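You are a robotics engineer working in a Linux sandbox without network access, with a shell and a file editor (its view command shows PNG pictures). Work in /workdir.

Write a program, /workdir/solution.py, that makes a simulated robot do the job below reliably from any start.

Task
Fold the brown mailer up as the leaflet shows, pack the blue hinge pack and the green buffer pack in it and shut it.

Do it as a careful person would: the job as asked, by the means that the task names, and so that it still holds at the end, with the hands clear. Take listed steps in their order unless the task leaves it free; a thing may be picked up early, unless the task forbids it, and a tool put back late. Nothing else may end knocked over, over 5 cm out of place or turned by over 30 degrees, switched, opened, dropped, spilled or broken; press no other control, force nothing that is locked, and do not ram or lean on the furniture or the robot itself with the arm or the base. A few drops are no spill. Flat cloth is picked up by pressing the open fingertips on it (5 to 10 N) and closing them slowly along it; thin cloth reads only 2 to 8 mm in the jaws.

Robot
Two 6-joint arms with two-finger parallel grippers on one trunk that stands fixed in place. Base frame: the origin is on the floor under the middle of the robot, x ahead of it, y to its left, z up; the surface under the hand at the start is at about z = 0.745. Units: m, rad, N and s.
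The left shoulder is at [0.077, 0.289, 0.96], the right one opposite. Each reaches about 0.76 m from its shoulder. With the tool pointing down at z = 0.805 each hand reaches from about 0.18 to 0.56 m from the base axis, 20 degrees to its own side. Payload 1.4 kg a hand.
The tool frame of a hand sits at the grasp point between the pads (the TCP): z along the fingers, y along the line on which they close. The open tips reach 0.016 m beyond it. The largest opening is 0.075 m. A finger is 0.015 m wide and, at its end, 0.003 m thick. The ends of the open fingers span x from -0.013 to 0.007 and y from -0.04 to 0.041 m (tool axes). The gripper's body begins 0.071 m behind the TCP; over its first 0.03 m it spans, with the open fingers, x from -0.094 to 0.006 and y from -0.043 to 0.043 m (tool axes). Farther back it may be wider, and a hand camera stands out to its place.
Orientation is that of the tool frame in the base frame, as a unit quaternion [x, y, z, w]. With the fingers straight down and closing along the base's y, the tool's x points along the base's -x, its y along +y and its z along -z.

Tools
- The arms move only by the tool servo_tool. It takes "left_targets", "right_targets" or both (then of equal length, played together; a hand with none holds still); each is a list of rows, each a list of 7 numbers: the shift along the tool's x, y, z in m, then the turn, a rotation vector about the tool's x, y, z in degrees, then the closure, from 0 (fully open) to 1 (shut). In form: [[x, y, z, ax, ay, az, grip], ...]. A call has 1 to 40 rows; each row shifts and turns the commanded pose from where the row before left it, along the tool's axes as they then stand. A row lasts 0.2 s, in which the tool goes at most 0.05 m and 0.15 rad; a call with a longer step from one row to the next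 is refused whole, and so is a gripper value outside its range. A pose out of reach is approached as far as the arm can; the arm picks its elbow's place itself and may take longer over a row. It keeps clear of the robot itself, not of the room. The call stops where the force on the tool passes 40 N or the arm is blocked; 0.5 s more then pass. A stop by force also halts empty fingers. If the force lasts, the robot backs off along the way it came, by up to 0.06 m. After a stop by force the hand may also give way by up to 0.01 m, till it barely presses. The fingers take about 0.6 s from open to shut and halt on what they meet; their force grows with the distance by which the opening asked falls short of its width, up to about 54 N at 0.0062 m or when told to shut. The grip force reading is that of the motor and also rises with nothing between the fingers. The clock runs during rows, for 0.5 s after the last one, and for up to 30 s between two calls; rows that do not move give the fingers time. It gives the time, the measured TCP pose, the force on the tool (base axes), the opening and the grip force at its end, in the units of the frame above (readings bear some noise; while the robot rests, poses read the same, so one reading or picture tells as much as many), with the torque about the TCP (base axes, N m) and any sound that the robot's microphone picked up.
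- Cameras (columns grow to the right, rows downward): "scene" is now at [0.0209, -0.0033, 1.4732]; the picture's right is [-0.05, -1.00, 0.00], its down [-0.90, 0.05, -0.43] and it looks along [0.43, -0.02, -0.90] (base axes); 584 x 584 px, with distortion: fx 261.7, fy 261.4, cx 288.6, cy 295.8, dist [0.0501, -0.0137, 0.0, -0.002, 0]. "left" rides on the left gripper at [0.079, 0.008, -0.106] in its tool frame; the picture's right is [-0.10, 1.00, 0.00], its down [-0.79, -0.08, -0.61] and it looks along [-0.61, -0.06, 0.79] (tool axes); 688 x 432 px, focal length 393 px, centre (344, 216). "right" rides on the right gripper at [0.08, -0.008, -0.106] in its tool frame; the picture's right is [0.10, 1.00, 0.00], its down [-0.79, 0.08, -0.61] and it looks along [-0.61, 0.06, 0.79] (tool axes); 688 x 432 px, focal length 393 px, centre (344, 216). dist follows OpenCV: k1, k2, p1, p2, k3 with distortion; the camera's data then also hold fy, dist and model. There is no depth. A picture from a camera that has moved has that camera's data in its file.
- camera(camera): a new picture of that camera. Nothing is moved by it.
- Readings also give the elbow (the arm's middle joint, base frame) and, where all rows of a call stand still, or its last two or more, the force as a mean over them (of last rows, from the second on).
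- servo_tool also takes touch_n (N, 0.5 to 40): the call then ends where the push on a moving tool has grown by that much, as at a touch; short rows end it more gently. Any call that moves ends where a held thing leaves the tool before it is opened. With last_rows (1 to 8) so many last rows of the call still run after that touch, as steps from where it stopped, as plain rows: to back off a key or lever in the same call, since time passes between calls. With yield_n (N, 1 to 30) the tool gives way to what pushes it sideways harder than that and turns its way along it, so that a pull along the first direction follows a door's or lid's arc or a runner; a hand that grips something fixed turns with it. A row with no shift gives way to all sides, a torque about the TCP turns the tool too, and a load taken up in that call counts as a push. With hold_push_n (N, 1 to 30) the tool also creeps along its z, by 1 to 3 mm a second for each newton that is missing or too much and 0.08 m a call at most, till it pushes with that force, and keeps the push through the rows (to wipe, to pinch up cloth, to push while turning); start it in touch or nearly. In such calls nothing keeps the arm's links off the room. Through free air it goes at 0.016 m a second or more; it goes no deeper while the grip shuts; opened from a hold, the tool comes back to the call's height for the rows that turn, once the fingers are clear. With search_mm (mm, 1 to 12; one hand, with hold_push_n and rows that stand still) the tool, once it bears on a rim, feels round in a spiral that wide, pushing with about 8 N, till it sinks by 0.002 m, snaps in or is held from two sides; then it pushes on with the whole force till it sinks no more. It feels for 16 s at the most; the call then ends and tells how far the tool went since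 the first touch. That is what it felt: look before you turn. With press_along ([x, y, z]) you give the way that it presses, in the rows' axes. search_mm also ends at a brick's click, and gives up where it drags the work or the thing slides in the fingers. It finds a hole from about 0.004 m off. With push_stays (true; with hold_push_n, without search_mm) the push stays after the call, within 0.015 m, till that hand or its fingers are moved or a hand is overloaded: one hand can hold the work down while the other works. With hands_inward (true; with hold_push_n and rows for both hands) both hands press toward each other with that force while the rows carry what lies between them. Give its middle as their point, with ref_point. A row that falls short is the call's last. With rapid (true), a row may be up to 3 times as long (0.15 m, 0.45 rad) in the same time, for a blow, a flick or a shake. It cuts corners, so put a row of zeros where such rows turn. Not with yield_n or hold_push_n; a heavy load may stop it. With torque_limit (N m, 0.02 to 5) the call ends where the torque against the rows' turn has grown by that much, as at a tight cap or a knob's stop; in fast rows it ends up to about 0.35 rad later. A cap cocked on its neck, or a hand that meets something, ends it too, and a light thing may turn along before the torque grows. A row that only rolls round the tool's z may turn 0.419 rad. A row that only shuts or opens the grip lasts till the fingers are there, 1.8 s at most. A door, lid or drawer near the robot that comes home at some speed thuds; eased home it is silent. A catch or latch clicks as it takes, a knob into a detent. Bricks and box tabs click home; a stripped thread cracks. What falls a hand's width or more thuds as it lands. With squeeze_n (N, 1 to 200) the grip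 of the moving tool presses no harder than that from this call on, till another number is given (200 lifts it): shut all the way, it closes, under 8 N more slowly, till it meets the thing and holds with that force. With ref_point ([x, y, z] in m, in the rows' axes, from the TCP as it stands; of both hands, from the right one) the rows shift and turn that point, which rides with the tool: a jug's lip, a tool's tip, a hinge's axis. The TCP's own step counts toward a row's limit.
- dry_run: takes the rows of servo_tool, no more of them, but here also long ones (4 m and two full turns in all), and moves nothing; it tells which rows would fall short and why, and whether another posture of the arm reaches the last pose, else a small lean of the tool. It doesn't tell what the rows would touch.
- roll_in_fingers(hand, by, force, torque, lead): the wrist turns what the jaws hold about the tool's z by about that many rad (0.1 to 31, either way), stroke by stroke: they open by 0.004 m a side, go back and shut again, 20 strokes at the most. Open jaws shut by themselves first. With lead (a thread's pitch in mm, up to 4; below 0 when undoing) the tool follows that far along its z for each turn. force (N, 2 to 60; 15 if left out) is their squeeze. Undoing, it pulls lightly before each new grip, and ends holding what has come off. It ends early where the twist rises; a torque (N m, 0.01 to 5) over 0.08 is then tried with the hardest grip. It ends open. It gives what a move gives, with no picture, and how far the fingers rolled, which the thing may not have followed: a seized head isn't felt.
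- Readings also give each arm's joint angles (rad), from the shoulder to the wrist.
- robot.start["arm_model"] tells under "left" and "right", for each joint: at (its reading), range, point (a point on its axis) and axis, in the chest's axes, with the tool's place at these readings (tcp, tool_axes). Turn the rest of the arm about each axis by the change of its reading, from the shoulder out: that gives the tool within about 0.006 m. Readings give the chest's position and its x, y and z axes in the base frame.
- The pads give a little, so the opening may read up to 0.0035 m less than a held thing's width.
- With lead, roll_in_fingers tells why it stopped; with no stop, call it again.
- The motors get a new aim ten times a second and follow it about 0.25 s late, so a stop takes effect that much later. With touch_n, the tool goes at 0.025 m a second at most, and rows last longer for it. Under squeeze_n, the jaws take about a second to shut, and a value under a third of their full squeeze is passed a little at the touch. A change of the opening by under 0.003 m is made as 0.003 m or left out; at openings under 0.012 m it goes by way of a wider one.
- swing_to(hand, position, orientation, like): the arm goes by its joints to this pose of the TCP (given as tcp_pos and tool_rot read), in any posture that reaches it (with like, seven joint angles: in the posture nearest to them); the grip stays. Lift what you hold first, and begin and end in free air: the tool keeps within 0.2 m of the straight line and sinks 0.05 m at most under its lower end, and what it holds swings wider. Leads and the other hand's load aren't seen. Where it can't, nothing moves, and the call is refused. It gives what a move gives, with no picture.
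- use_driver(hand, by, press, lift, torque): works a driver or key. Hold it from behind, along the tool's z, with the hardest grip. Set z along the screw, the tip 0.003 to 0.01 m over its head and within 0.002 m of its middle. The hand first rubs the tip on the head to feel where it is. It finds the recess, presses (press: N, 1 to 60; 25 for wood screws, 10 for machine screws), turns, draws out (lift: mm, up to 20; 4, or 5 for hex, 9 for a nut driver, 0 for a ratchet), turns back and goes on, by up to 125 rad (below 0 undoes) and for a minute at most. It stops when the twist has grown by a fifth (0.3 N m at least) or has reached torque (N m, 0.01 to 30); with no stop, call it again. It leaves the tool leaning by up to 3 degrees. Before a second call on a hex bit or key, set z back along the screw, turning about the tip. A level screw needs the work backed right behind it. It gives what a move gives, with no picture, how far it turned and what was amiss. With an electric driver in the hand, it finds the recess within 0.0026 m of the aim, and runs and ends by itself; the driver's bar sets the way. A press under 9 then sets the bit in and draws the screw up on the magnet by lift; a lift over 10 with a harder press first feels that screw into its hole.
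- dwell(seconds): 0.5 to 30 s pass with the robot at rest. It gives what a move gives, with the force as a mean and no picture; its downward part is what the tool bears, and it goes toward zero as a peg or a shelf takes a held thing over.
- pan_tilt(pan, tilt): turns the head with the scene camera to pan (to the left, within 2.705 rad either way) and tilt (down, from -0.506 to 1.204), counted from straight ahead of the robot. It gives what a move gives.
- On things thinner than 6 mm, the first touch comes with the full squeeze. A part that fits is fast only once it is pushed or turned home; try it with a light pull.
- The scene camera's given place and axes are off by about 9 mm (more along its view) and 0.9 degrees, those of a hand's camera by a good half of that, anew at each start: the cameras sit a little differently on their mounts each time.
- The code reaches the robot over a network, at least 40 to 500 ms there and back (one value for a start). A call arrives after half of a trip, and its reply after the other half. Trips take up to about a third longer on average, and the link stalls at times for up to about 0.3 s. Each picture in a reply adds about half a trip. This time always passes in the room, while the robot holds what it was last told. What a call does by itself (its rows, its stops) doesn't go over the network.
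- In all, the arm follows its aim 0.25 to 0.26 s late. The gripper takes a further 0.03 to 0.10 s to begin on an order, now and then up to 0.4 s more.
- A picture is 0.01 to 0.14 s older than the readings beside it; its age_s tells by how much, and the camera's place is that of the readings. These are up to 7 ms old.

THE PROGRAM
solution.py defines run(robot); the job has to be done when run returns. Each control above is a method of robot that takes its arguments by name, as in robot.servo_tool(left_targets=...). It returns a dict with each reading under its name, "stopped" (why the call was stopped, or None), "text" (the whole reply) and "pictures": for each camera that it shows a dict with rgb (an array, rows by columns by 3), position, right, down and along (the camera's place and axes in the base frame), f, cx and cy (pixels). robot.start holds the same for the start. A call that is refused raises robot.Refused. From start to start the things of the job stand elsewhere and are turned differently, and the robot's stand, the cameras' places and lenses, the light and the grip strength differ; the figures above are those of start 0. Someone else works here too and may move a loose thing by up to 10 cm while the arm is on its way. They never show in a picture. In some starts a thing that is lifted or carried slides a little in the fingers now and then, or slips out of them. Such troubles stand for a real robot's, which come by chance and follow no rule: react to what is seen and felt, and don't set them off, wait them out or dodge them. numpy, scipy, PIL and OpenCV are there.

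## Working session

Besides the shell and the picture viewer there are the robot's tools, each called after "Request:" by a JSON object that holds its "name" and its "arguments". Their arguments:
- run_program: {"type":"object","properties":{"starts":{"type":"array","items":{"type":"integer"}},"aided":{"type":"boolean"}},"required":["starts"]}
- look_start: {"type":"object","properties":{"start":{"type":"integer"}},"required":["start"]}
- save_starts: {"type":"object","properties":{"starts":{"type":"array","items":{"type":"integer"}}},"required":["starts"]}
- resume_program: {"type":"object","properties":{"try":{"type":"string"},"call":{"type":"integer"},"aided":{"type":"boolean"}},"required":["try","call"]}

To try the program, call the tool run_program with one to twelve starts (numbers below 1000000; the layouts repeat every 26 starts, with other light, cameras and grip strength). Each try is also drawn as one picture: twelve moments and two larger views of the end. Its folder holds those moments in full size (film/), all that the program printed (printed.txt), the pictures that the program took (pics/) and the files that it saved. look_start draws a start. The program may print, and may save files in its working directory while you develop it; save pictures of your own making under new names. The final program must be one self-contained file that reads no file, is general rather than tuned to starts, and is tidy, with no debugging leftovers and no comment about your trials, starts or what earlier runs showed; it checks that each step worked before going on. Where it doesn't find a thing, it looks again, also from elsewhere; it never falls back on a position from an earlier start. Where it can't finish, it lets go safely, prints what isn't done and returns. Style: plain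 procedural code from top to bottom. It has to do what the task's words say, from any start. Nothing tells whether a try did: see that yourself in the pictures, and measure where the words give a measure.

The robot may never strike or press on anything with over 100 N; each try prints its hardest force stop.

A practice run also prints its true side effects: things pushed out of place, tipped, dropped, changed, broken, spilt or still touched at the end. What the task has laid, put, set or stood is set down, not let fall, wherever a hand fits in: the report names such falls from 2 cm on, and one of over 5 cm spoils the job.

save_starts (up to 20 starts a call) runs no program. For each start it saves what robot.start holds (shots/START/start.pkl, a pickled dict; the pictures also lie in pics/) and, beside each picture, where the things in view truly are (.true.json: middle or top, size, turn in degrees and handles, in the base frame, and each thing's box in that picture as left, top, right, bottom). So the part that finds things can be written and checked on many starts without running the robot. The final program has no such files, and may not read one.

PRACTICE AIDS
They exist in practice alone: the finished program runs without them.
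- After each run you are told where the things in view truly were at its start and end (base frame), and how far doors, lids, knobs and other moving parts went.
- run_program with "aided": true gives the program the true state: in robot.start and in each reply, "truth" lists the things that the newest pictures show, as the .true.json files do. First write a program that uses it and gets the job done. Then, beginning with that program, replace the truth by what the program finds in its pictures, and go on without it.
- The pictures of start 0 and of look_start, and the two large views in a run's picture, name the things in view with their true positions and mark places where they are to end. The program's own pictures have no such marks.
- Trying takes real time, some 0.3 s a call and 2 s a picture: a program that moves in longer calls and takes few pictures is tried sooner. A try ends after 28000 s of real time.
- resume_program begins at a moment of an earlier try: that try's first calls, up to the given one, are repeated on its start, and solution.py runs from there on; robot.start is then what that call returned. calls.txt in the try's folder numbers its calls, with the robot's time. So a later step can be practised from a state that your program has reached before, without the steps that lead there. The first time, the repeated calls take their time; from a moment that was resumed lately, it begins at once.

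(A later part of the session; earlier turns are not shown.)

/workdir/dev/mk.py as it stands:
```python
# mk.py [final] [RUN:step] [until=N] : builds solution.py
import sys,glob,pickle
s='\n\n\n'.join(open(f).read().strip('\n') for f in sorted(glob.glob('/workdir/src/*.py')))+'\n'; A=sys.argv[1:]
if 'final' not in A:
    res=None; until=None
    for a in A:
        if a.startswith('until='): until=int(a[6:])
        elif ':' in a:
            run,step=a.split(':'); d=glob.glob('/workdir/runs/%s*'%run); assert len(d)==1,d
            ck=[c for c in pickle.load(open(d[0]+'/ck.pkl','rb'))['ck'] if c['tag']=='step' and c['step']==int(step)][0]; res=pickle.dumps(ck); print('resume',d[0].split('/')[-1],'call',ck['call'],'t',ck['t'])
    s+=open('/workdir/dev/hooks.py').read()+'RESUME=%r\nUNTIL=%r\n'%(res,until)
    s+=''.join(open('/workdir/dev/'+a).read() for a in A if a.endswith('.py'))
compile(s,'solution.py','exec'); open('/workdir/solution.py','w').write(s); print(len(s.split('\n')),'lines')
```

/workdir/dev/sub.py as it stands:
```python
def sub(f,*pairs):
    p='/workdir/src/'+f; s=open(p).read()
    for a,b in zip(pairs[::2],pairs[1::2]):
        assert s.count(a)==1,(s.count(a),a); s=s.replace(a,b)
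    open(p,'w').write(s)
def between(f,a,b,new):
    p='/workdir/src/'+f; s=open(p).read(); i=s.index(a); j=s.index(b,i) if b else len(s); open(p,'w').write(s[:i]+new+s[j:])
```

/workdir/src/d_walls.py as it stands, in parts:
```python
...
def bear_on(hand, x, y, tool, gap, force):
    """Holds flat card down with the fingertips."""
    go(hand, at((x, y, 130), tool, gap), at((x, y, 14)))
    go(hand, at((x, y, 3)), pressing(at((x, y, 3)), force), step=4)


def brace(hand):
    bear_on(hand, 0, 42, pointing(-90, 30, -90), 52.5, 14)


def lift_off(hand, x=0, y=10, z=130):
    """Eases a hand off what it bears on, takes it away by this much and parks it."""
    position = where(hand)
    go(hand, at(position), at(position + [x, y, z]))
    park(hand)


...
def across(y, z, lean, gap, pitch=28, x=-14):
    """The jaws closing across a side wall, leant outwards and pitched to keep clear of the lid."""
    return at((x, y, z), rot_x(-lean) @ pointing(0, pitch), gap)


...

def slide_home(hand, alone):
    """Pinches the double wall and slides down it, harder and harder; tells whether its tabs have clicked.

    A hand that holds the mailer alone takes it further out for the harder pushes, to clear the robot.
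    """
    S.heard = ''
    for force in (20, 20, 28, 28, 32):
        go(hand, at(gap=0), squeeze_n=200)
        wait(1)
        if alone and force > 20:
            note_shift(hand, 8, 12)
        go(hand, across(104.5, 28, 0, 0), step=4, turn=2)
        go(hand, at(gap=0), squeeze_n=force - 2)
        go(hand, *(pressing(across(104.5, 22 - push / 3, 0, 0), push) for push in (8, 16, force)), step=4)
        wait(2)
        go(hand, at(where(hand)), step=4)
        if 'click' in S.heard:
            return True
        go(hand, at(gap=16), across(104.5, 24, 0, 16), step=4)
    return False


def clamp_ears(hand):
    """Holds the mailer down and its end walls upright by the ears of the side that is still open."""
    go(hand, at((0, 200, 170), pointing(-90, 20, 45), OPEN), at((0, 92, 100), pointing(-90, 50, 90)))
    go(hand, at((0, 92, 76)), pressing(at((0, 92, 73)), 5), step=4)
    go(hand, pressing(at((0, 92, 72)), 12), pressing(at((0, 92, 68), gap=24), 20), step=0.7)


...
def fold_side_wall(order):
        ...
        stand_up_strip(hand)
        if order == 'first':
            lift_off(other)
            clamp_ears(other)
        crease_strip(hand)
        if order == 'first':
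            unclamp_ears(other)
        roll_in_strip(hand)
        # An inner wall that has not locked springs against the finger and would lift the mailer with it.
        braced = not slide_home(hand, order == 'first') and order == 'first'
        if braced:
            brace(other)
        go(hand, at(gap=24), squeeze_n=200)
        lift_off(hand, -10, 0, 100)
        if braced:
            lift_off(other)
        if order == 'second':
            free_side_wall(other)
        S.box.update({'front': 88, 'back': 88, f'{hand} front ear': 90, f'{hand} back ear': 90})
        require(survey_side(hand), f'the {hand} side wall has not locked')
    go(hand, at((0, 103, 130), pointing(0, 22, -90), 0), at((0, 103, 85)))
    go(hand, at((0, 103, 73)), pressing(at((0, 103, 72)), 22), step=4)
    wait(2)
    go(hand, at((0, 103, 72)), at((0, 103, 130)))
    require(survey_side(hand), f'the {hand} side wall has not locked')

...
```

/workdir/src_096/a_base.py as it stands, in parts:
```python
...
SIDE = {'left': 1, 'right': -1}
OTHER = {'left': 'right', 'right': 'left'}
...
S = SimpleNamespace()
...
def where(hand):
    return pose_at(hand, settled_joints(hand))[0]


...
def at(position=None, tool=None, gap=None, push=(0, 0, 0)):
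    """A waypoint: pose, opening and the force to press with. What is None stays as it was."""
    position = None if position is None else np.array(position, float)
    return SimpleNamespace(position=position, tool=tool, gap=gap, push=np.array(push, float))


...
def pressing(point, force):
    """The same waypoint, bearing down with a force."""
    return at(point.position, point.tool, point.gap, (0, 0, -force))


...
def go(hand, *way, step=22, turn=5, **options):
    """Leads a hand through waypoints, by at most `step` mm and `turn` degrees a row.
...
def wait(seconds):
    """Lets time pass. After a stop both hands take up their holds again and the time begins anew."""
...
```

```bash
cd /workdir && python3 - <<'EOF'
import sys; sys.path.insert(0,'dev')
from sub import *
between('d_walls.py','def slide_home(hand, alone):','def clamp_ears(hand):','''def lock_strip(hand, alone):
    """Pinches the double wall and slides down it, harder and harder, till its tabs click into their slots.

    A hand that holds the mailer alone takes it further out for the harder pushes, to clear the robot.
    """
    S.heard = ''
    for force in (20, 20, 28, 28, 32):
        go(hand, at(gap=0), squeeze_n=200)
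        wait(1)
        if alone and force > 20:
            S.box.update(x=425, y=SIDE[hand] * max(15, SIDE[hand] * S.box['y']))
        go(hand, across(104.5, 28, 0, 0), step=4, turn=2)
        go(hand, at(gap=0), squeeze_n=force - 2)
        go(hand, *(pressing(across(104.5, 22 - push / 3, 0, 0), push) for push in (8, 16, force)), step=4)
        wait(2)
        go(hand, at(where(hand)), step=4)
        if 'click' in S.heard:
            break
        go(hand, at(gap=16), across(104.5, 24, 0, 16), step=4)
    # An inner wall that has not locked springs against the finger and would lift a mailer that is not held.
    loose = alone and 'click' not in S.heard
    if loose:
        brace(OTHER[hand], -20)
    go(hand, at(gap=24), squeeze_n=200)
    lift_off(hand, -10, 0, 100)
    if loose:
        lift_off(OTHER[hand])


''')
between('d_walls.py',"        # An inner wall that has not locked springs against the finger and would lift the mailer with it.","        if order == 'second':\n            free_side_wall","        lock_strip(hand, order == 'first')\n")
sub('d_walls.py','''def brace(hand):
    bear_on(hand, 0, 42,''','''def brace(hand, x=0):
    bear_on(hand, x, 42,''')
EOF
diff -r src src_096; grep -h "leant" runs/09[58]_*/log.txt | sed 's/! [0-9]*//' | sort | uniq -c; grep -B1 -A1 "leant" runs/09[58]_*/log.txt | cut -c1-170 | head -40; cat dev/s.sh
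```

```text
diff -r src/d_walls.py src_096/d_walls.py
10,11c10,11
< def brace(hand, x=0):
<     bear_on(hand, x, 42, pointing(-90, 30, -90), 52.5, 14)
---
> def brace(hand):
>     bear_on(hand, 0, 42, pointing(-90, 30, -90), 52.5, 14)
318c318
<     """Rolls the inner wall down over the ears."""
---
>     """Rolls the inner wall down over the ears, then pinches the double wall and slides it into its slots."""
322,328d321
< 
< 
< def lock_strip(hand, alone):
<     """Pinches the double wall and slides down it, harder and harder, till its tabs click into their slots.
< 
<     A hand that holds the mailer alone takes it further out for the harder pushes, to clear the robot.
<     """
330c323
<     for force in (20, 20, 28, 28, 32):
---
>     for _ in range(3):
333,334d325
<         if alone and force > 20:
<             S.box.update(x=425, y=SIDE[hand] * max(15, SIDE[hand] * S.box['y']))
336,337c327,328
<         go(hand, at(gap=0), squeeze_n=force - 2)
<         go(hand, *(pressing(across(104.5, 22 - push / 3, 0, 0), push) for push in (8, 16, force)), step=4)
---
>         go(hand, at(gap=0), squeeze_n=18)
>         go(hand, *(pressing(across(104.5, 22 - force / 3, 0, 0), force) for force in (8, 16, 20)), step=4)
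343,346d333
<     # An inner wall that has not locked springs against the finger and would lift a mailer that is not held.
<     loose = alone and 'click' not in S.heard
<     if loose:
<         brace(OTHER[hand], -20)
349,350d335
<     if loose:
<         lift_off(OTHER[hand])
411d395
<         lock_strip(hand, order == 'first')
#!/bin/bash
# s.sh RUN : short summary of each start
for d in /workdir/runs/$1*; do echo "## $(basename $d) flicks $(grep -c 'flick:16' $d/log.txt) $(grep -o 'misfit [0-9.]*' $d/log.txt | tr '\n' ' ')"; awk '/^== STEP/{s=$3} /FAILED|POOR|Traceback|Error|LID|^== END/||(/^  ! /&&!/heard: click, click/){print "  [" s "] " substr($0,1,170)}' $d/log.txt; done
```

```bash
cd /workdir && cp -r src src_102 && python3 dev/mk.py
```

```text
1776 lines
```

Request:
{"name": "run_program", "arguments": {"starts": [162,163,164,165,166,167,168,169,170,171,172,183], "aided": true}}

```text
start 162: the program ran to its end; ended at 1187 s after 439 calls; force stops 0; side effects: none; picture: runs/102_start162/film.png
truly, at the start (base frame, m): brown mailer middle [0.375, -0.075, 0.746], turned -90.0 degrees; blue hinge pack middle [0.377, 0.276, 0.755], turned -119.0 degrees; brown mailer inside top [0.379, -0.075, 0.748], turned -90.0 degrees; green buffer pack middle [0.406, -0.422, 0.754], turned -82.0 degrees; brown mailer right outer wall middle [0.375, -0.217, 0.746], turned to 0.0 degrees (shut 90.0, open 0.0); brown mailer right wall top middle [0.375, -0.255, 0.746], turned to 0.0 degrees (shut 90.0, open 0.0); brown mailer right front ear middle [0.276, -0.21, 0.746], turned to -0.0 degrees (shut 90.0, open 0.0); brown mailer right inner wall middle [0.375, -0.292, 0.746], turned to 0.0 degrees (shut 90.0, open 0.0); brown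 mailer left front ear middle [0.276, 0.06, 0.746], turned to -0.0 degrees (shut 90.0, open 0.0); brown mailer right back ear middle [0.474, -0.21, 0.746], turned to 0.0 degrees (shut 90.0, open 0.0); brown mailer left outer wall middle [0.375, 0.067, 0.746], turned to 0.0 degrees (shut 90.0, open 0.0); brown mailer front wall middle [0.275, -0.075, 0.746], turned to 0.0 degrees (shut 90.0, open 0.0); brown mailer left wall top middle [0.375, 0.105, 0.746], turned to 0.0 degrees (shut 90.0, open 0.0); brown mailer left inner wall middle [0.375, 0.142, 0.746], turned to 0.0 degrees (shut 90.0, open 0.0); brown mailer back wall middle [0.476, -0.075, 0.746], turned to -0.0 degrees (shut 90.0, open 0.0); brown mailer left back ear middle [0.474, 0.06, 0.746], turned to 0.0 degrees (shut 90.0, open 0.0)
truly, at the end (base frame, m): brown mailer left wall top middle [0.405, 0.118, 0.815], turned to 86.3 degrees (shut 90.0, open 0.0); brown mailer right wall top middle [0.416, -0.092, 0.814], turned to 90.8 degrees (shut 90.0, open 0.0); brown mailer left outer wall middle [0.405, 0.122, 0.781], turned to 89.6 degrees (shut 90.0, open 0.0); brown mailer right outer wall middle [0.417, -0.095, 0.781], turned to 89.6 degrees (shut 90.0, open 0.0); brown mailer left inner wall middle [0.405, 0.115, 0.781], turned to 93.0 degrees (shut 90.0, open 0.0); brown mailer right inner wall middle [0.416, -0.088, 0.781], turned to 88.6 degrees (shut 90.0, open 0.0); brown mailer right lid wing middle [0.416, -0.083, 0.787], turned to 91.4 degrees (shut 90.0, open 0.0); brown mailer left lid wing middle [0.406, 0.109, 0.787], turned to 93.7 degrees (shut 90.0, open 0.0); brown mailer front wall middle [0.344, 0.01, 0.78], turned to 89.2 degrees (shut 90.0, open 0.0); brown mailer lid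 middle [0.411, 0.013, 0.812], turned to 90.9 degrees (shut 90.0, open 0.0)
truly, parts that move: brown mailer right outer wall turns from 90 (shut) to 0 (open) degrees: 0 at the start, 0 to 90.4 on the way, 89.6 at the end; brown mailer right wall top turns from 90 (shut) to 0 (open) degrees: 0 at the start, 0 to 95.9 on the way, 90.8 at the end; brown mailer right front ear turns from 90 (shut) to 0 (open) degrees: -0 at the start, -3.4 to 156.6 on the way, 89.6 at the end; brown mailer right inner wall turns from 90 (shut) to 0 (open) degrees: 0 at the start, 0 to 109.2 on the way, 88.6 at the end; brown mailer left front ear turns from 90 (shut) to 0 (open) degrees: -0 at the start, -3.4 to 124 on the way, 89.6 at the end; brown mailer right back ear turns from 90 (shut) to 0 (open) degrees: 0 at the start, -1 to 155.8 on the way, 89.6 at the end; brown mailer left outer wall turns from 90 (shut) to 0 (open) degrees: 0 at the start, -0.1 to 94.1 on the way, 89.6 at the end; brown mailer front wall turns from 90 (shut) to 0 (open) degrees: 0 at the start, 0 to 137 on the way, 89.2 at the end

start 163: the program ran to its end; ended at 1181 s after 447 calls; force stops 0; side effects: none; picture: runs/102_start163/film.png
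truly, at the start (base frame, m): brown mailer middle [0.425, 0.025, 0.746], turned -90.0 degrees; blue hinge pack middle [0.427, 0.366, 0.755], turned -179.0 degrees; brown mailer inside top [0.429, 0.025, 0.748], turned -90.0 degrees; green buffer pack middle [0.433, -0.329, 0.754], turned -121.0 degrees; brown mailer right front ear middle [0.326, -0.11, 0.746], turned to -0.0 degrees (shut 90.0, open 0.0); brown mailer left front ear middle [0.326, 0.16, 0.746], turned to -0.0 degrees (shut 90.0, open 0.0); brown mailer front wall middle [0.325, 0.025, 0.746], turned to 0.0 degrees (shut 90.0, open 0.0); brown mailer right outer wall middle [0.425, -0.117, 0.746], turned to 0.0 degrees (shut 90.0, open 0.0); brown mailer right wall top middle [0.425, -0.155, 0.746], turned to 0.0 degrees (shut 90.0, open 0.0); brown mailer left outer wall middle [0.425, 0.167, 0.746], turned to 0.0 degrees (shut 90.0, open 0.0); brown mailer right inner wall middle [0.425, -0.192, 0.746], turned to 0.0 degrees (shut 90.0, open 0.0); brown mailer left wall top middle [0.425, 0.205, 0.746], turned to 0.0 degrees (shut 90.0, open 0.0); brown mailer left inner wall middle [0.425, 0.242, 0.746], turned to 0.0 degrees (shut 90.0, open 0.0); brown mailer right back ear middle [0.524, -0.11, 0.746], turned to 0.0 degrees (shut 90.0, open 0.0); brown mailer left back ear middle [0.524, 0.16, 0.746], turned to 0.0 degrees (shut 90.0, open 0.0); brown mailer back wall middle [0.526, 0.025, 0.746], turned to -0.0 degrees (shut 90.0, open 0.0)
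truly, at the end (base frame, m): brown mailer left wall top middle [0.415, 0.101, 0.814], turned to 90.7 degrees (shut 90.0, open 0.0); brown mailer right wall top middle [0.419, -0.109, 0.815], turned to 89.2 degrees (shut 90.0, open 0.0); brown mailer left outer wall middle [0.415, 0.105, 0.781], turned to 89.6 degrees (shut 90.0, open 0.0); brown mailer right outer wall middle [0.419, -0.112, 0.781], turned to 89.6 degrees (shut 90.0, open 0.0); brown mailer left inner wall middle [0.415, 0.098, 0.781], turned to 88.7 degrees (shut 90.0, open 0.0); brown mailer right inner wall middle [0.419, -0.105, 0.781], turned to 90.2 degrees (shut 90.0, open 0.0); brown mailer left lid wing middle [0.415, 0.092, 0.787], turned to 92.3 degrees (shut 90.0, open 0.0); brown mailer right lid wing middle [0.419, -0.099, 0.787], turned to 93.7 degrees (shut 90.0, open 0.0); brown mailer front wall middle [0.35, -0.005, 0.78], turned to 89.2 degrees (shut 90.0, open 0.0); brown mailer lid middle [0.417, -0.004, 0.812], turned to 90.9 degrees (shut 90.0, open 0.0)
truly, parts that move: brown mailer right front ear turns from 90 (shut) to 0 (open) degrees: -0 at the start, -3.2 to 125.3 on the way, 89.6 at the end; brown mailer left front ear turns from 90 (shut) to 0 (open) degrees: -0 at the start, -3.2 to 151.7 on the way, 89.6 at the end; brown mailer front wall turns from 90 (shut) to 0 (open) degrees: 0 at the start, 0 to 136.9 on the way, 89.2 at the end; brown mailer right outer wall turns from 90 (shut) to 0 (open) degrees: 0 at the start, -0.1 to 95.3 on the way, 89.6 at the end; brown mailer right wall top turns from 90 (shut) to 0 (open) degrees: 0 at the start, -0.2 to 91 on the way, 89.2 at the end; brown mailer left outer wall turns from 90 (shut) to 0 (open) degrees: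 0 at the start, 0 to 90.4 on the way, 89.6 at the end; brown mailer right inner wall turns from 90 (shut) to 0 (open) degrees: 0 at the start, 0 to 106.9 on the way, 90.2 at the end; brown mailer left wall top turns from 90 (shut) to 0 (open) degrees: 0 at the start, 0 to 95.5 on the way, 90.7 at the end

start 164: the program ran to its end; ended at 1200 s after 485 calls; force stops 0; side effects: none; picture: runs/102_start164/film.png
truly, at the start (base frame, m): brown mailer middle [0.375, -0.025, 0.746], turned -90.0 degrees; blue hinge pack middle [0.415, 0.324, 0.755], turned 0.0 degrees; brown mailer inside top [0.379, -0.025, 0.748], turned -90.0 degrees; green buffer pack middle [0.36, -0.349, 0.754], turned -101.0 degrees; brown mailer right outer wall middle [0.375, -0.167, 0.746], turned to 0.0 degrees (shut 90.0, open 0.0); brown mailer right wall top middle [0.375, -0.205, 0.746], turned to 0.0 degrees (shut 90.0, open 0.0); brown mailer right inner wall middle [0.375, -0.242, 0.746], turned to 0.0 degrees (shut 90.0, open 0.0); brown mailer right front ear middle [0.276, -0.16, 0.746], turned to -0.0 degrees (shut 90.0, open 0.0); brown mailer right back ear middle [0.474, -0.16, 0.746], turned to 0.0 degrees (shut 90.0, open 0.0); brown mailer front wall middle [0.275, -0.025, 0.746], turned to 0.0 degrees (shut 90.0, open 0.0); brown mailer left front ear middle [0.276, 0.11, 0.746], turned to -0.0 degrees (shut 90.0, open 0.0); brown mailer back wall middle [0.476, -0.025, 0.746], turned to -0.0 degrees (shut 90.0, open 0.0); brown mailer left outer wall middle [0.375, 0.117, 0.746], turned to 0.0 degrees (shut 90.0, open 0.0); brown mailer right lid wing middle [0.576, -0.148, 0.746], turned to 0.0 degrees (shut 90.0, open 0.0); brown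 mailer left wall top middle [0.375, 0.155, 0.746], turned to 0.0 degrees (shut 90.0, open 0.0); brown mailer left inner wall middle [0.375, 0.192, 0.746], turned to 0.0 degrees (shut 90.0, open 0.0)
truly, at the end (base frame, m): brown mailer right wall top middle [0.405, -0.097, 0.815], turned to 88.6 degrees (shut 90.0, open 0.0); brown mailer left wall top middle [0.4, 0.113, 0.815], turned to 86.0 degrees (shut 90.0, open 0.0); brown mailer right outer wall middle [0.405, -0.1, 0.781], turned to 89.6 degrees (shut 90.0, open 0.0); brown mailer left outer wall middle [0.4, 0.117, 0.781], turned to 89.6 degrees (shut 90.0, open 0.0); brown mailer right inner wall middle [0.405, -0.093, 0.781], turned to 90.8 degrees (shut 90.0, open 0.0); brown mailer left inner wall middle [0.4, 0.11, 0.781], turned to 93.4 degrees (shut 90.0, open 0.0); brown mailer right lid wing middle [0.405, -0.087, 0.787], turned to 93.0 degrees (shut 90.0, open 0.0); brown mailer left lid wing middle [0.4, 0.103, 0.787], turned to 93.9 degrees (shut 90.0, open 0.0); brown mailer front wall middle [0.335, 0.007, 0.78], turned to 89.2 degrees (shut 90.0, open 0.0); brown mailer lid middle [0.403, 0.008, 0.812], turned to 90.9 degrees (shut 90.0, open 0.0)
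truly, parts that move: brown mailer right outer wall turns from 90 (shut) to 0 (open) degrees: 0 at the start, 0 to 90.4 on the way, 89.6 at the end; brown mailer right wall top turns from 90 (shut) to 0 (open) degrees: 0 at the start, -0.1 to 97.8 on the way, 88.6 at the end; brown mailer right inner wall turns from 90 (shut) to 0 (open) degrees: 0 at the start, 0 to 112 on the way, 90.8 at the end; brown mailer right front ear turns from 90 (shut) to 0 (open) degrees: -0 at the start, -2.9 to 153.8 on the way, 89.6 at the end; brown mailer right back ear turns from 90 (shut) to 0 (open) degrees: 0 at the start, -0.6 to 157.6 on the way, 89.6 at the end; brown mailer front wall turns from 90 (shut) to 0 (open) degrees: 0 at the start, 0 to 136.7 on the way, 89.2 at the end; brown mailer left front ear turns from 90 (shut) to 0 (open) degrees: -0 at the start, -2.9 to 126.5 on the way, 89.6 at the end; brown mailer back wall turns from 90 (shut) to 0 (open) degrees: -0 at the start, -0 to 142.5 on the way, 91.1 at the end

start 165: the program ran to its end; ended at 1327 s after 552 calls; force stops 0; side effects: none; picture: runs/102_start165/film.png
truly, at the start (base frame, m): brown mailer middle [0.425, -0.025, 0.746], turned -90.0 degrees; blue hinge pack middle [0.4, 0.334, 0.755], turned 59.0 degrees; brown mailer inside top [0.429, -0.025, 0.748], turned -90.0 degrees; green buffer pack middle [0.457, -0.368, 0.754], turned -97.0 degrees; brown mailer left front ear middle [0.326, 0.11, 0.746], turned to -0.0 degrees (shut 90.0, open 0.0); brown mailer left wall top middle [0.425, 0.155, 0.746], turned to 0.0 degrees (shut 90.0, open 0.0); brown mailer left outer wall middle [0.425, 0.117, 0.746], turned to 0.0 degrees (shut 90.0, open 0.0);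 brown mailer left inner wall middle [0.425, 0.192, 0.746], turned to 0.0 degrees (shut 90.0, open 0.0); brown mailer right front ear middle [0.326, -0.16, 0.746], turned to -0.0 degrees (shut 90.0, open 0.0); brown mailer front wall middle [0.325, -0.025, 0.746], turned to 0.0 degrees (shut 90.0, open 0.0); brown mailer right outer wall middle [0.425, -0.167, 0.746], turned to 0.0 degrees (shut 90.0, open 0.0); brown mailer right wall top middle [0.425, -0.205, 0.746], turned to 0.0 degrees (shut 90.0, open 0.0); brown mailer left back ear middle [0.524, 0.11, 0.746], turned to 0.0 degrees (shut 90.0, open 0.0); brown mailer right inner wall middle [0.425, -0.242, 0.746], turned to 0.0 degrees (shut 90.0, open 0.0); brown mailer right back ear middle [0.524, -0.16, 0.746], turned to 0.0 degrees (shut 90.0, open 0.0); brown mailer back wall middle [0.526, -0.025, 0.746], turned to -0.0 degrees (shut 90.0, open 0.0)
truly, at the end (base frame, m): brown mailer left wall top middle [0.427, 0.097, 0.815], turned to 86.6 degrees (shut 90.0, open 0.0); brown mailer left outer wall middle [0.427, 0.101, 0.781], turned to 89.6 degrees (shut 90.0, open 0.0); brown mailer left inner wall middle [0.427, 0.094, 0.781], turned to 92.8 degrees (shut 90.0, open 0.0); brown mailer left lid wing middle [0.427, 0.089, 0.787], turned to 90.2 degrees (shut 90.0, open 0.0); brown mailer right wall top middle [0.426, -0.113, 0.815], turned to 89.7 degrees (shut 90.0, open 0.0); brown mailer right outer wall middle [0.426, -0.116, 0.781], turned to 89.6 degrees (shut 90.0, open 0.0); brown mailer right inner wall middle [0.426, -0.109, 0.781], turned to 89.6 degrees (shut 90.0, open 0.0); brown mailer right lid wing middle [0.426, -0.105, 0.787], turned to 89.6 degrees (shut 90.0, open 0.0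); brown mailer front wall middle [0.36, -0.007, 0.78], turned to 89.2 degrees (shut 90.0, open 0.0); brown mailer lid middle [0.427, -0.008, 0.812], turned to 90.9 degrees (shut 90.0, open 0.0)
truly, parts that move: brown mailer left front ear turns from 90 (shut) to 0 (open) degrees: -0 at the start, -2.6 to 124.8 on the way, 89.6 at the end; brown mailer left wall top turns from 90 (shut) to 0 (open) degrees: 0 at the start, -0.2 to 88.7 on the way, 86.6 at the end; brown mailer left outer wall turns from 90 (shut) to 0 (open) degrees: 0 at the start, -0.2 to 95.3 on the way, 89.6 at the end; brown mailer left inner wall turns from 90 (shut) to 0 (open) degrees: 0 at the start, 0 to 107 on the way, 92.8 at the end; brown mailer right front ear turns from 90 (shut) to 0 (open) degrees: -0 at the start, -2.6 to 153.7 on the way, 89.6 at the end; brown mailer front wall turns from 90 (shut) to 0 (open) degrees: 0 at the start, 0 to 136.4 on the way, 89.2 at the end; brown mailer right outer wall turns from 90 (shut) to 0 (open) degrees: 0 at the start, 0 to 90.4 on the way, 89.6 at the end; brown mailer right wall top turns from 90 (shut) to 0 (open) degrees: 0 at the start, 0 to 95.2 on the way, 89.7 at the end

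start 166: the program ran to its end; ended at 1191 s after 471 calls; force stops 0; side effects: none; picture: runs/102_start166/film.png
truly, at the start (base frame, m): brown mailer middle [0.375, -0.025, 0.746], turned -90.0 degrees; blue hinge pack middle [0.356, 0.336, 0.755], turned -169.0 degrees; brown mailer inside top [0.379, -0.025, 0.748], turned -90.0 degrees; green buffer pack middle [0.397, -0.375, 0.754], turned -105.0 degrees; brown mailer left front ear middle [0.276, 0.11, 0.746], turned to -0.0 degrees (shut 90.0, open 0.0); brown mailer left outer wall middle [0.375, 0.117, 0.746], turned to 0.0 degrees (shut 90.0, open 0.0); brown mailer left wall top middle [0.375, 0.155, 0.746], turned to 0.0 degrees (shut 90.0, open 0.0); brown mailer left inner wall middle [0.375, 0.192, 0.746], turned to 0.0 degrees (shut 90.0, open 0.0); brown mailer right front ear middle [0.276, -0.16, 0.746], turned to -0.0 degrees (shut 90.0, open 0.0); brown mailer front wall middle [0.275, -0.025, 0.746], turned to 0.0 degrees (shut 90.0, open 0.0); brown mailer right outer wall middle [0.375, -0.167, 0.746], turned to 0.0 degrees (shut 90.0, open 0.0); brown mailer right wall top middle [0.375, -0.205, 0.746], turned to 0.0 degrees (shut 90.0, open 0.0); brown mailer left back ear middle [0.474, 0.11, 0.746], turned to 0.0 degrees (shut 90.0, open 0.0); brown mailer right inner wall middle [0.375, -0.242, 0.746], turned to 0.0 degrees (shut 90.0, open 0.0); brown mailer right back ear middle [0.474, -0.16, 0.746], turned to 0.0 degrees (shut 90.0, open 0.0); brown mailer back wall middle [0.476, -0.025, 0.746], turned to -0.0 degrees (shut 90.0, open 0.0)
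truly, at the end (base frame, m): brown mailer right wall top middle [0.421, -0.091, 0.815], turned to 90.4 degrees (shut 90.0, open 0.0); brown mailer left wall top middle [0.412, 0.119, 0.815], turned to 86.2 degrees (shut 90.0, open 0.0); brown mailer right outer wall middle [0.421, -0.095, 0.781], turned to 89.6 degrees (shut 90.0, open 0.0); brown mailer left outer wall middle [0.412, 0.122, 0.781], turned to 89.6 degrees (shut 90.0, open 0.0); brown mailer right inner wall middle [0.421, -0.088, 0.781], turned to 89.0 degrees (shut 90.0, open 0.0); brown mailer right lid wing middle [0.42, -0.082, 0.787], turned to 92.7 degrees (shut 90.0, open 0.0); brown mailer left inner wall middle [0.412, 0.115, 0.781], turned to 93.2 degrees (shut 90.0, open 0.0); brown mailer left lid wing middle [0.412, 0.109, 0.787], turned to 92.7 degrees (shut 90.0, open 0.0); brown mailer front wall middle [0.35, 0.011, 0.78], turned to 89.2 degrees (shut 90.0, open 0.0); brown mailer lid middle [0.417, 0.014, 0.812], turned to 90.8 degrees (shut 90.0, open 0.0)
truly, parts that move: brown mailer left front ear turns from 90 (shut) to 0 (open) degrees: -0 at the start, -3.1 to 124.5 on the way, 89.6 at the end; brown mailer left outer wall turns from 90 (shut) to 0 (open) degrees: 0 at the start, 0 to 93.8 on the way, 89.6 at the end; brown mailer left wall top turns from 90 (shut) to 0 (open) degrees: 0 at the start, -0.3 to 89.3 on the way, 86.2 at the end; brown mailer left inner wall turns from 90 (shut) to 0 (open) degrees: 0 at the start, 0 to 113 on the way, 93.2 at the end; brown mailer right front ear turns from 90 (shut) to 0 (open) degrees: -0 at the start, -3.1 to 155.8 on the way, 89.6 at the end; brown mailer front wall turns from 90 (shut) to 0 (open) degrees: 0 at the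 start, 0 to 136.8 on the way, 89.2 at the end; brown mailer right outer wall turns from 90 (shut) to 0 (open) degrees: 0 at the start, -0.2 to 90.4 on the way, 89.6 at the end; brown mailer right wall top turns from 90 (shut) to 0 (open) degrees: 0 at the start, 0 to 98.8 on the way, 90.4 at the end

start 167: the program ran to its end; ended at 1167 s after 455 calls; force stops 0; side effects: none; picture: runs/102_start167/film.png
truly, at the start (base frame, m): brown mailer middle [0.375, 0.025, 0.746], turned -90.0 degrees; blue hinge pack middle [0.356, 0.391, 0.755], turned -23.0 degrees; brown mailer inside top [0.379, 0.025, 0.748], turned -90.0 degrees; green buffer pack middle [0.392, -0.323, 0.754], turned -87.0 degrees; brown mailer left front ear middle [0.276, 0.16, 0.746], turned to -0.0 degrees (shut 90.0, open 0.0); brown mailer left outer wall middle [0.375, 0.167, 0.746], turned to 0.0 degrees (shut 90.0, open 0.0); brown mailer left wall top middle [0.375, 0.205, 0.746], turned to 0.0 degrees (shut 90.0, open 0.0); brown mailer left inner wall middle [0.375, 0.242, 0.746], turned to 0.0 degrees (shut 90.0, open 0.0); brown mailer right front ear middle [0.276, -0.11, 0.746], turned to -0.0 degrees (shut 90.0, open 0.0); brown mailer right wall top middle [0.375, -0.155, 0.746], turned to 0.0 degrees (shut 90.0, open 0.0); brown mailer front wall middle [0.275, 0.025, 0.746], turned to 0.0 degrees (shut 90.0, open 0.0); brown mailer right outer wall middle [0.375, -0.117, 0.746], turned to 0.0 degrees (shut 90.0, open 0.0); brown mailer right inner wall middle [0.375, -0.192, 0.746], turned to 0.0 degrees (shut 90.0, open 0.0); brown mailer left back ear middle [0.474, 0.16, 0.746], turned to 0.0 degrees (shut 90.0, open 0.0); brown mailer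 right back ear middle [0.474, -0.11, 0.746], turned to 0.0 degrees (shut 90.0, open 0.0); brown mailer back wall middle [0.476, 0.025, 0.746], turned to -0.0 degrees (shut 90.0, open 0.0)
truly, at the end (base frame, m): brown mailer left wall top middle [0.415, 0.111, 0.815], turned to 89.5 degrees (shut 90.0, open 0.0); brown mailer right wall top middle [0.423, -0.1, 0.815], turned to 85.2 degrees (shut 90.0, open 0.0); brown mailer left outer wall middle [0.415, 0.114, 0.781], turned to 89.6 degrees (shut 90.0, open 0.0); brown mailer right outer wall middle [0.423, -0.103, 0.781], turned to 89.6 degrees (shut 90.0, open 0.0); brown mailer left inner wall middle [0.415, 0.107, 0.781], turned to 89.9 degrees (shut 90.0, open 0.0); brown mailer right inner wall middle [0.423, -0.096, 0.782], turned to 94.2 degrees (shut 90.0, open 0.0); brown mailer left lid wing middle [0.416, 0.101, 0.787], turned to 92.9 degrees (shut 90.0, open 0.0); brown mailer right lid wing middle [0.423, -0.09, 0.787], turned to 92.3 degrees (shut 90.0, open 0.0); brown mailer front wall middle [0.352, 0.003, 0.78], turned to 89.2 degrees (shut 90.0, open 0.0); brown mailer lid middle [0.42, 0.006, 0.812], turned to 90.9 degrees (shut 90.0, open 0.0)
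truly, parts that move: brown mailer left front ear turns from 90 (shut) to 0 (open) degrees: -0 at the start, -3 to 153.4 on the way, 89.6 at the end; brown mailer left outer wall turns from 90 (shut) to 0 (open) degrees: 0 at the start, 0 to 90.4 on the way, 89.6 at the end; brown mailer left wall top turns from 90 (shut) to 0 (open) degrees: 0 at the start, 0 to 97.3 on the way, 89.5 at the end; brown mailer left inner wall turns from 90 (shut) to 0 (open) degrees: 0 at the start, 0 to 110.5 on the way, 89.9 at the end; brown mailer right front ear turns from 90 (shut) to 0 (open) degrees: -0 at the start, -3 to 121.9 on the way, 89.6 at the end; brown mailer right wall top turns from 90 (shut) to 0 (open) degrees: 0 at the start, -0.2 to 89.2 on the way, 85.2 at the end; brown mailer front wall turns from 90 (shut) to 0 (open) degrees: 0 at the start, 0 to 136.7 on the way, 89.2 at the end; brown mailer right outer wall turns from 90 (shut) to 0 (open) degrees: 0 at the start, -0.1 to 95 on the way, 89.6 at the end

start 168: the program ran to its end; ended at 1241 s after 459 calls; force stops 0; side effects: none; picture: runs/102_start168/film.png
truly, at the start (base frame, m): brown mailer middle [0.325, 0.125, 0.746], turned -90.0 degrees; blue hinge pack middle [0.307, 0.475, 0.755], turned 52.0 degrees; brown mailer inside top [0.329, 0.125, 0.748], turned -90.0 degrees; green buffer pack middle [0.338, -0.23, 0.754], turned -95.0 degrees; brown mailer right front ear middle [0.226, -0.01, 0.746], turned to -0.0 degrees (shut 90.0, open 0.0); brown mailer right outer wall middle [0.325, -0.017, 0.746], turned to 0.0 degrees (shut 90.0, open 0.0); brown mailer right wall top middle [0.325, -0.055, 0.746], turned to 0.0 degrees (shut 90.0, open 0.0);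 brown mailer right inner wall middle [0.325, -0.092, 0.746], turned to 0.0 degrees (shut 90.0, open 0.0); brown mailer right back ear middle [0.424, -0.01, 0.746], turned to 0.0 degrees (shut 90.0, open 0.0); brown mailer front wall middle [0.225, 0.125, 0.746], turned to 0.0 degrees (shut 90.0, open 0.0); brown mailer left outer wall middle [0.325, 0.267, 0.746], turned to 0.0 degrees (shut 90.0, open 0.0); brown mailer left wall top middle [0.325, 0.305, 0.746], turned to 0.0 degrees (shut 90.0, open 0.0); brown mailer left front ear middle [0.226, 0.26, 0.746], turned to -0.0 degrees (shut 90.0, open 0.0); brown mailer left inner wall middle [0.325, 0.342, 0.746], turned to 0.0 degrees (shut 90.0, open 0.0); brown mailer back wall middle [0.426, 0.125, 0.746], turned to -0.0 degrees (shut 90.0, open 0.0); brown mailer left back ear middle [0.424, 0.26, 0.746], turned to 0.0 degrees (shut 90.0, open 0.0)
truly, at the end (base frame, m): brown mailer left wall top middle [0.411, 0.106, 0.814], turned to 90.7 degrees (shut 90.0, open 0.0); brown mailer right wall top middle [0.42, -0.104, 0.815], turned to 88.3 degrees (shut 90.0, open 0.0); brown mailer left outer wall middle [0.411, 0.109, 0.781], turned to 89.6 degrees (shut 90.0, open 0.0); brown mailer right outer wall middle [0.42, -0.107, 0.781], turned to 89.6 degrees (shut 90.0, open 0.0); brown mailer left inner wall middle [0.411, 0.102, 0.781], turned to 88.7 degrees (shut 90.0, open 0.0); brown mailer right inner wall middle [0.42, -0.1, 0.781], turned to 91.1 degrees (shut 90.0, open 0.0); brown mailer left lid wing middle [0.411, 0.097, 0.787], turned to 92.3 degrees (shut 90.0, open 0.0); brown mailer right lid wing middle [0.419, -0.095, 0.787], turned to 92.8 degrees (shut 90.0, open 0.0); brown mailer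 front wall middle [0.348, -0.002, 0.78], turned to 89.2 degrees (shut 90.0, open 0.0); brown mailer lid middle [0.416, 0.001, 0.812], turned to 90.9 degrees (shut 90.0, open 0.0)
truly, parts that move: brown mailer right front ear turns from 90 (shut) to 0 (open) degrees: -0 at the start, -3.8 to 122.3 on the way, 89.6 at the end; brown mailer right outer wall turns from 90 (shut) to 0 (open) degrees: 0 at the start, -0.1 to 95.2 on the way, 89.6 at the end; brown mailer right wall top turns from 90 (shut) to 0 (open) degrees: 0 at the start, -0.2 to 90.3 on the way, 88.3 at the end; brown mailer right inner wall turns from 90 (shut) to 0 (open) degrees: 0 at the start, 0 to 109.5 on the way, 91.1 at the end; brown mailer right back ear turns from 90 (shut) to 0 (open) degrees: 0 at the start, -15 to 130.4 on the way, 89.6 at the end; brown mailer front wall turns from 90 (shut) to 0 (open) degrees: 0 at the start, 0 to 137.3 on the way, 89.2 at the end; brown mailer left outer wall turns from 90 (shut) to 0 (open) degrees: 0 at the start, 0 to 90.4 on the way, 89.6 at the end; brown mailer left wall top turns from 90 (shut) to 0 (open) degrees: 0 at the start, 0 to 97.2 on the way, 90.7 at the end

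start 169: the program ran to its end; ended at 1329 s after 479 calls; force stops 0; side effects: none; picture: runs/102_start169/film.png
truly, at the start (base frame, m): brown mailer middle [0.425, 0.125, 0.746], turned -90.0 degrees; blue hinge pack middle [0.457, 0.447, 0.755], turned -93.0 degrees; brown mailer inside top [0.429, 0.125, 0.748], turned -90.0 degrees; green buffer pack middle [0.494, -0.211, 0.754], turned -84.0 degrees; brown mailer right inner wall middle [0.425, -0.092, 0.746], turned to 0.0 degrees (shut 90.0, open 0.0); brown mailer left inner wall middle [0.425, 0.342, 0.746], turned to 0.0 degrees (shut 90.0, open 0.0); brown mailer left front ear middle [0.326, 0.26, 0.746], turned to -0.0 degrees (shut 90.0, open 0.0); brown mailer left wall top middle [0.425, 0.305, 0.746], turned to 0.0 degrees (shut 90.0, open 0.0); brown mailer right wall top middle [0.425, -0.055, 0.746], turned to 0.0 degrees (shut 90.0, open 0.0); brown mailer left outer wall middle [0.425, 0.267, 0.746], turned to 0.0 degrees (shut 90.0, open 0.0); brown mailer right front ear middle [0.326, -0.01, 0.746], turned to -0.0 degrees (shut 90.0, open 0.0)
truly, at the end (base frame, m): brown mailer right wall top middle [0.407, -0.096, 0.815], turned to 87.2 degrees (shut 90.0, open 0.0); brown mailer left wall top middle [0.395, 0.114, 0.815], turned to 90.2 degrees (shut 90.0, open 0.0); brown mailer right outer wall middle [0.407, -0.099, 0.781], turned to 89.6 degrees (shut 90.0, open 0.0); brown mailer right inner wall middle [0.407, -0.092, 0.781], turned to 92.2 degrees (shut 90.0, open 0.0); brown mailer left outer wall middle [0.395, 0.118, 0.781], turned to 89.6 degrees (shut 90.0, open 0.0); brown mailer right lid wing middle [0.406, -0.086, 0.787],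 turned to 93.5 degrees (shut 90.0, open 0.0); brown mailer left inner wall middle [0.395, 0.11, 0.781], turned to 89.2 degrees (shut 90.0, open 0.0); brown mailer left lid wing middle [0.395, 0.105, 0.787], turned to 92.5 degrees (shut 90.0, open 0.0); brown mailer front wall middle [0.334, 0.005, 0.78], turned to 89.2 degrees (shut 90.0, open 0.0); brown mailer lid middle [0.401, 0.009, 0.812], turned to 90.9 degrees (shut 90.0, open 0.0)
truly, parts that move: brown mailer right inner wall turns from 90 (shut) to 0 (open) degrees: 0 at the start, 0 to 112.5 on the way, 92.2 at the end; brown mailer left inner wall turns from 90 (shut) to 0 (open) degrees: 0 at the start, -0.2 to 106.8 on the way, 89.2 at the end; brown mailer left front ear turns from 90 (shut) to 0 (open) degrees: -0 at the start, -4.7 to 154 on the way, 89.6 at the end; brown mailer left wall top turns from 90 (shut) to 0 (open) degrees: 0 at the start, 0 to 95.1 on the way, 90.2 at the end; brown mailer right wall top turns from 90 (shut) to 0 (open) degrees: 0 at the start, -0.2 to 90.1 on the way, 87.2 at the end; brown mailer left outer wall turns from 90 (shut) to 0 (open) degrees: 0 at the start, -0.1 to 90.4 on the way, 89.6 at the end; brown mailer right front ear turns from 90 (shut) to 0 (open) degrees: -0 at the start, -4.7 to 122.4 on the way, 89.6 at the end; brown mailer left back ear turns from 90 (shut) to 0 (open) degrees: 0 at the start, -1.1 to 157.3 on the way, 89.6 at the end

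start 170: the program ran to its end; ended at 1194 s after 459 calls; force stops 0; side effects: none; picture: runs/102_start170/film.png
truly, at the start (base frame, m): brown mailer middle [0.375, 0.125, 0.746], turned -90.0 degrees; blue hinge pack middle [0.38, 0.464, 0.755], turned -99.0 degrees; brown mailer inside top [0.379, 0.125, 0.748], turned -90.0 degrees; green buffer pack middle [0.441, -0.23, 0.754], turned -80.0 degrees; brown mailer right front ear middle [0.276, -0.01, 0.746], turned to -0.0 degrees (shut 90.0, open 0.0); brown mailer right wall top middle [0.375, -0.055, 0.746], turned to 0.0 degrees (shut 90.0, open 0.0); brown mailer right inner wall middle [0.375, -0.092, 0.746], turned to 0.0 degrees (shut 90.0, open 0.0); brown mailer right outer wall middle [0.375, -0.017, 0.746], turned to 0.0 degrees (shut 90.0, open 0.0); brown mailer left front ear middle [0.276, 0.26, 0.746], turned to -0.0 degrees (shut 90.0, open 0.0); brown mailer front wall middle [0.275, 0.125, 0.746], turned to 0.0 degrees (shut 90.0, open 0.0); brown mailer left outer wall middle [0.375, 0.267, 0.746], turned to 0.0 degrees (shut 90.0, open 0.0); brown mailer left wall top middle [0.375, 0.305, 0.746], turned to 0.0 degrees (shut 90.0, open 0.0); brown mailer right back ear middle [0.474, -0.01, 0.746], turned to 0.0 degrees (shut 90.0, open 0.0); brown mailer left inner wall middle [0.375, 0.342, 0.746], turned to 0.0 degrees (shut 90.0, open 0.0); brown mailer left back ear middle [0.474, 0.26, 0.746], turned to 0.0 degrees (shut 90.0, open 0.0); brown mailer back wall middle [0.476, 0.125, 0.746], turned to -0.0 degrees (shut 90.0, open 0.0)
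truly, at the end (base frame, m): brown mailer right wall top middle [0.427, -0.103, 0.815], turned to 86.4 degrees (shut 90.0, open 0.0); brown mailer left wall top middle [0.423, 0.107, 0.814], turned to 90.8 degrees (shut 90.0, open 0.0); brown mailer right outer wall middle [0.428, -0.106, 0.781], turned to 89.6 degrees (shut 90.0, open 0.0); brown mailer right inner wall middle [0.427, -0.099, 0.781], turned to 93.0 degrees (shut 90.0, open 0.0); brown mailer right lid wing middle [0.427, -0.093, 0.787], turned to 93.9 degrees (shut 90.0, open 0.0); brown mailer left outer wall middle [0.423, 0.111, 0.781], turned to 89.6 degrees (shut 90.0, open 0.0); brown mailer left inner wall middle [0.424, 0.104, 0.781], turned to 88.6 degrees (shut 90.0, open 0.0); brown mailer left lid wing middle [0.424, 0.099, 0.787], turned to 90.6 degrees (shut 90.0, open 0.0); brown mailer front wall middle [0.359, 0.001, 0.78], turned to 89.2 degrees (shut 90.0, open 0.0); brown mailer lid middle [0.426, 0.002, 0.812], turned to 90.9 degrees (shut 90.0, open 0.0)
truly, parts that move: brown mailer right front ear turns from 90 (shut) to 0 (open) degrees: -0 at the start, -3.9 to 122.9 on the way, 89.6 at the end; brown mailer right wall top turns from 90 (shut) to 0 (open) degrees: 0 at the start, -0.2 to 88.5 on the way, 86.4 at the end; brown mailer right inner wall turns from 90 (shut) to 0 (open) degrees: 0 at the start, 0 to 109.9 on the way, 93 at the end; brown mailer right outer wall turns from 90 (shut) to 0 (open) degrees: 0 at the start, -0.1 to 95.6 on the way, 89.6 at the end; brown mailer left front ear turns from 90 (shut) to 0 (open) degrees: -0 at the start, -3.9 to 155.1 on the way, 89.6 at the end; brown mailer front wall turns from 90 (shut) to 0 (open) degrees: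 0 at the start, 0 to 137.4 on the way, 89.2 at the end; brown mailer left outer wall turns from 90 (shut) to 0 (open) degrees: 0 at the start, 0 to 90.4 on the way, 89.6 at the end; brown mailer left wall top turns from 90 (shut) to 0 (open) degrees: 0 at the start, 0 to 95 on the way, 90.8 at the end

start 171: the program ran to its end; ended at 1141 s after 443 calls; force stops 1, the hardest at 40 N; side effects: none; picture: runs/102_start171/film.png
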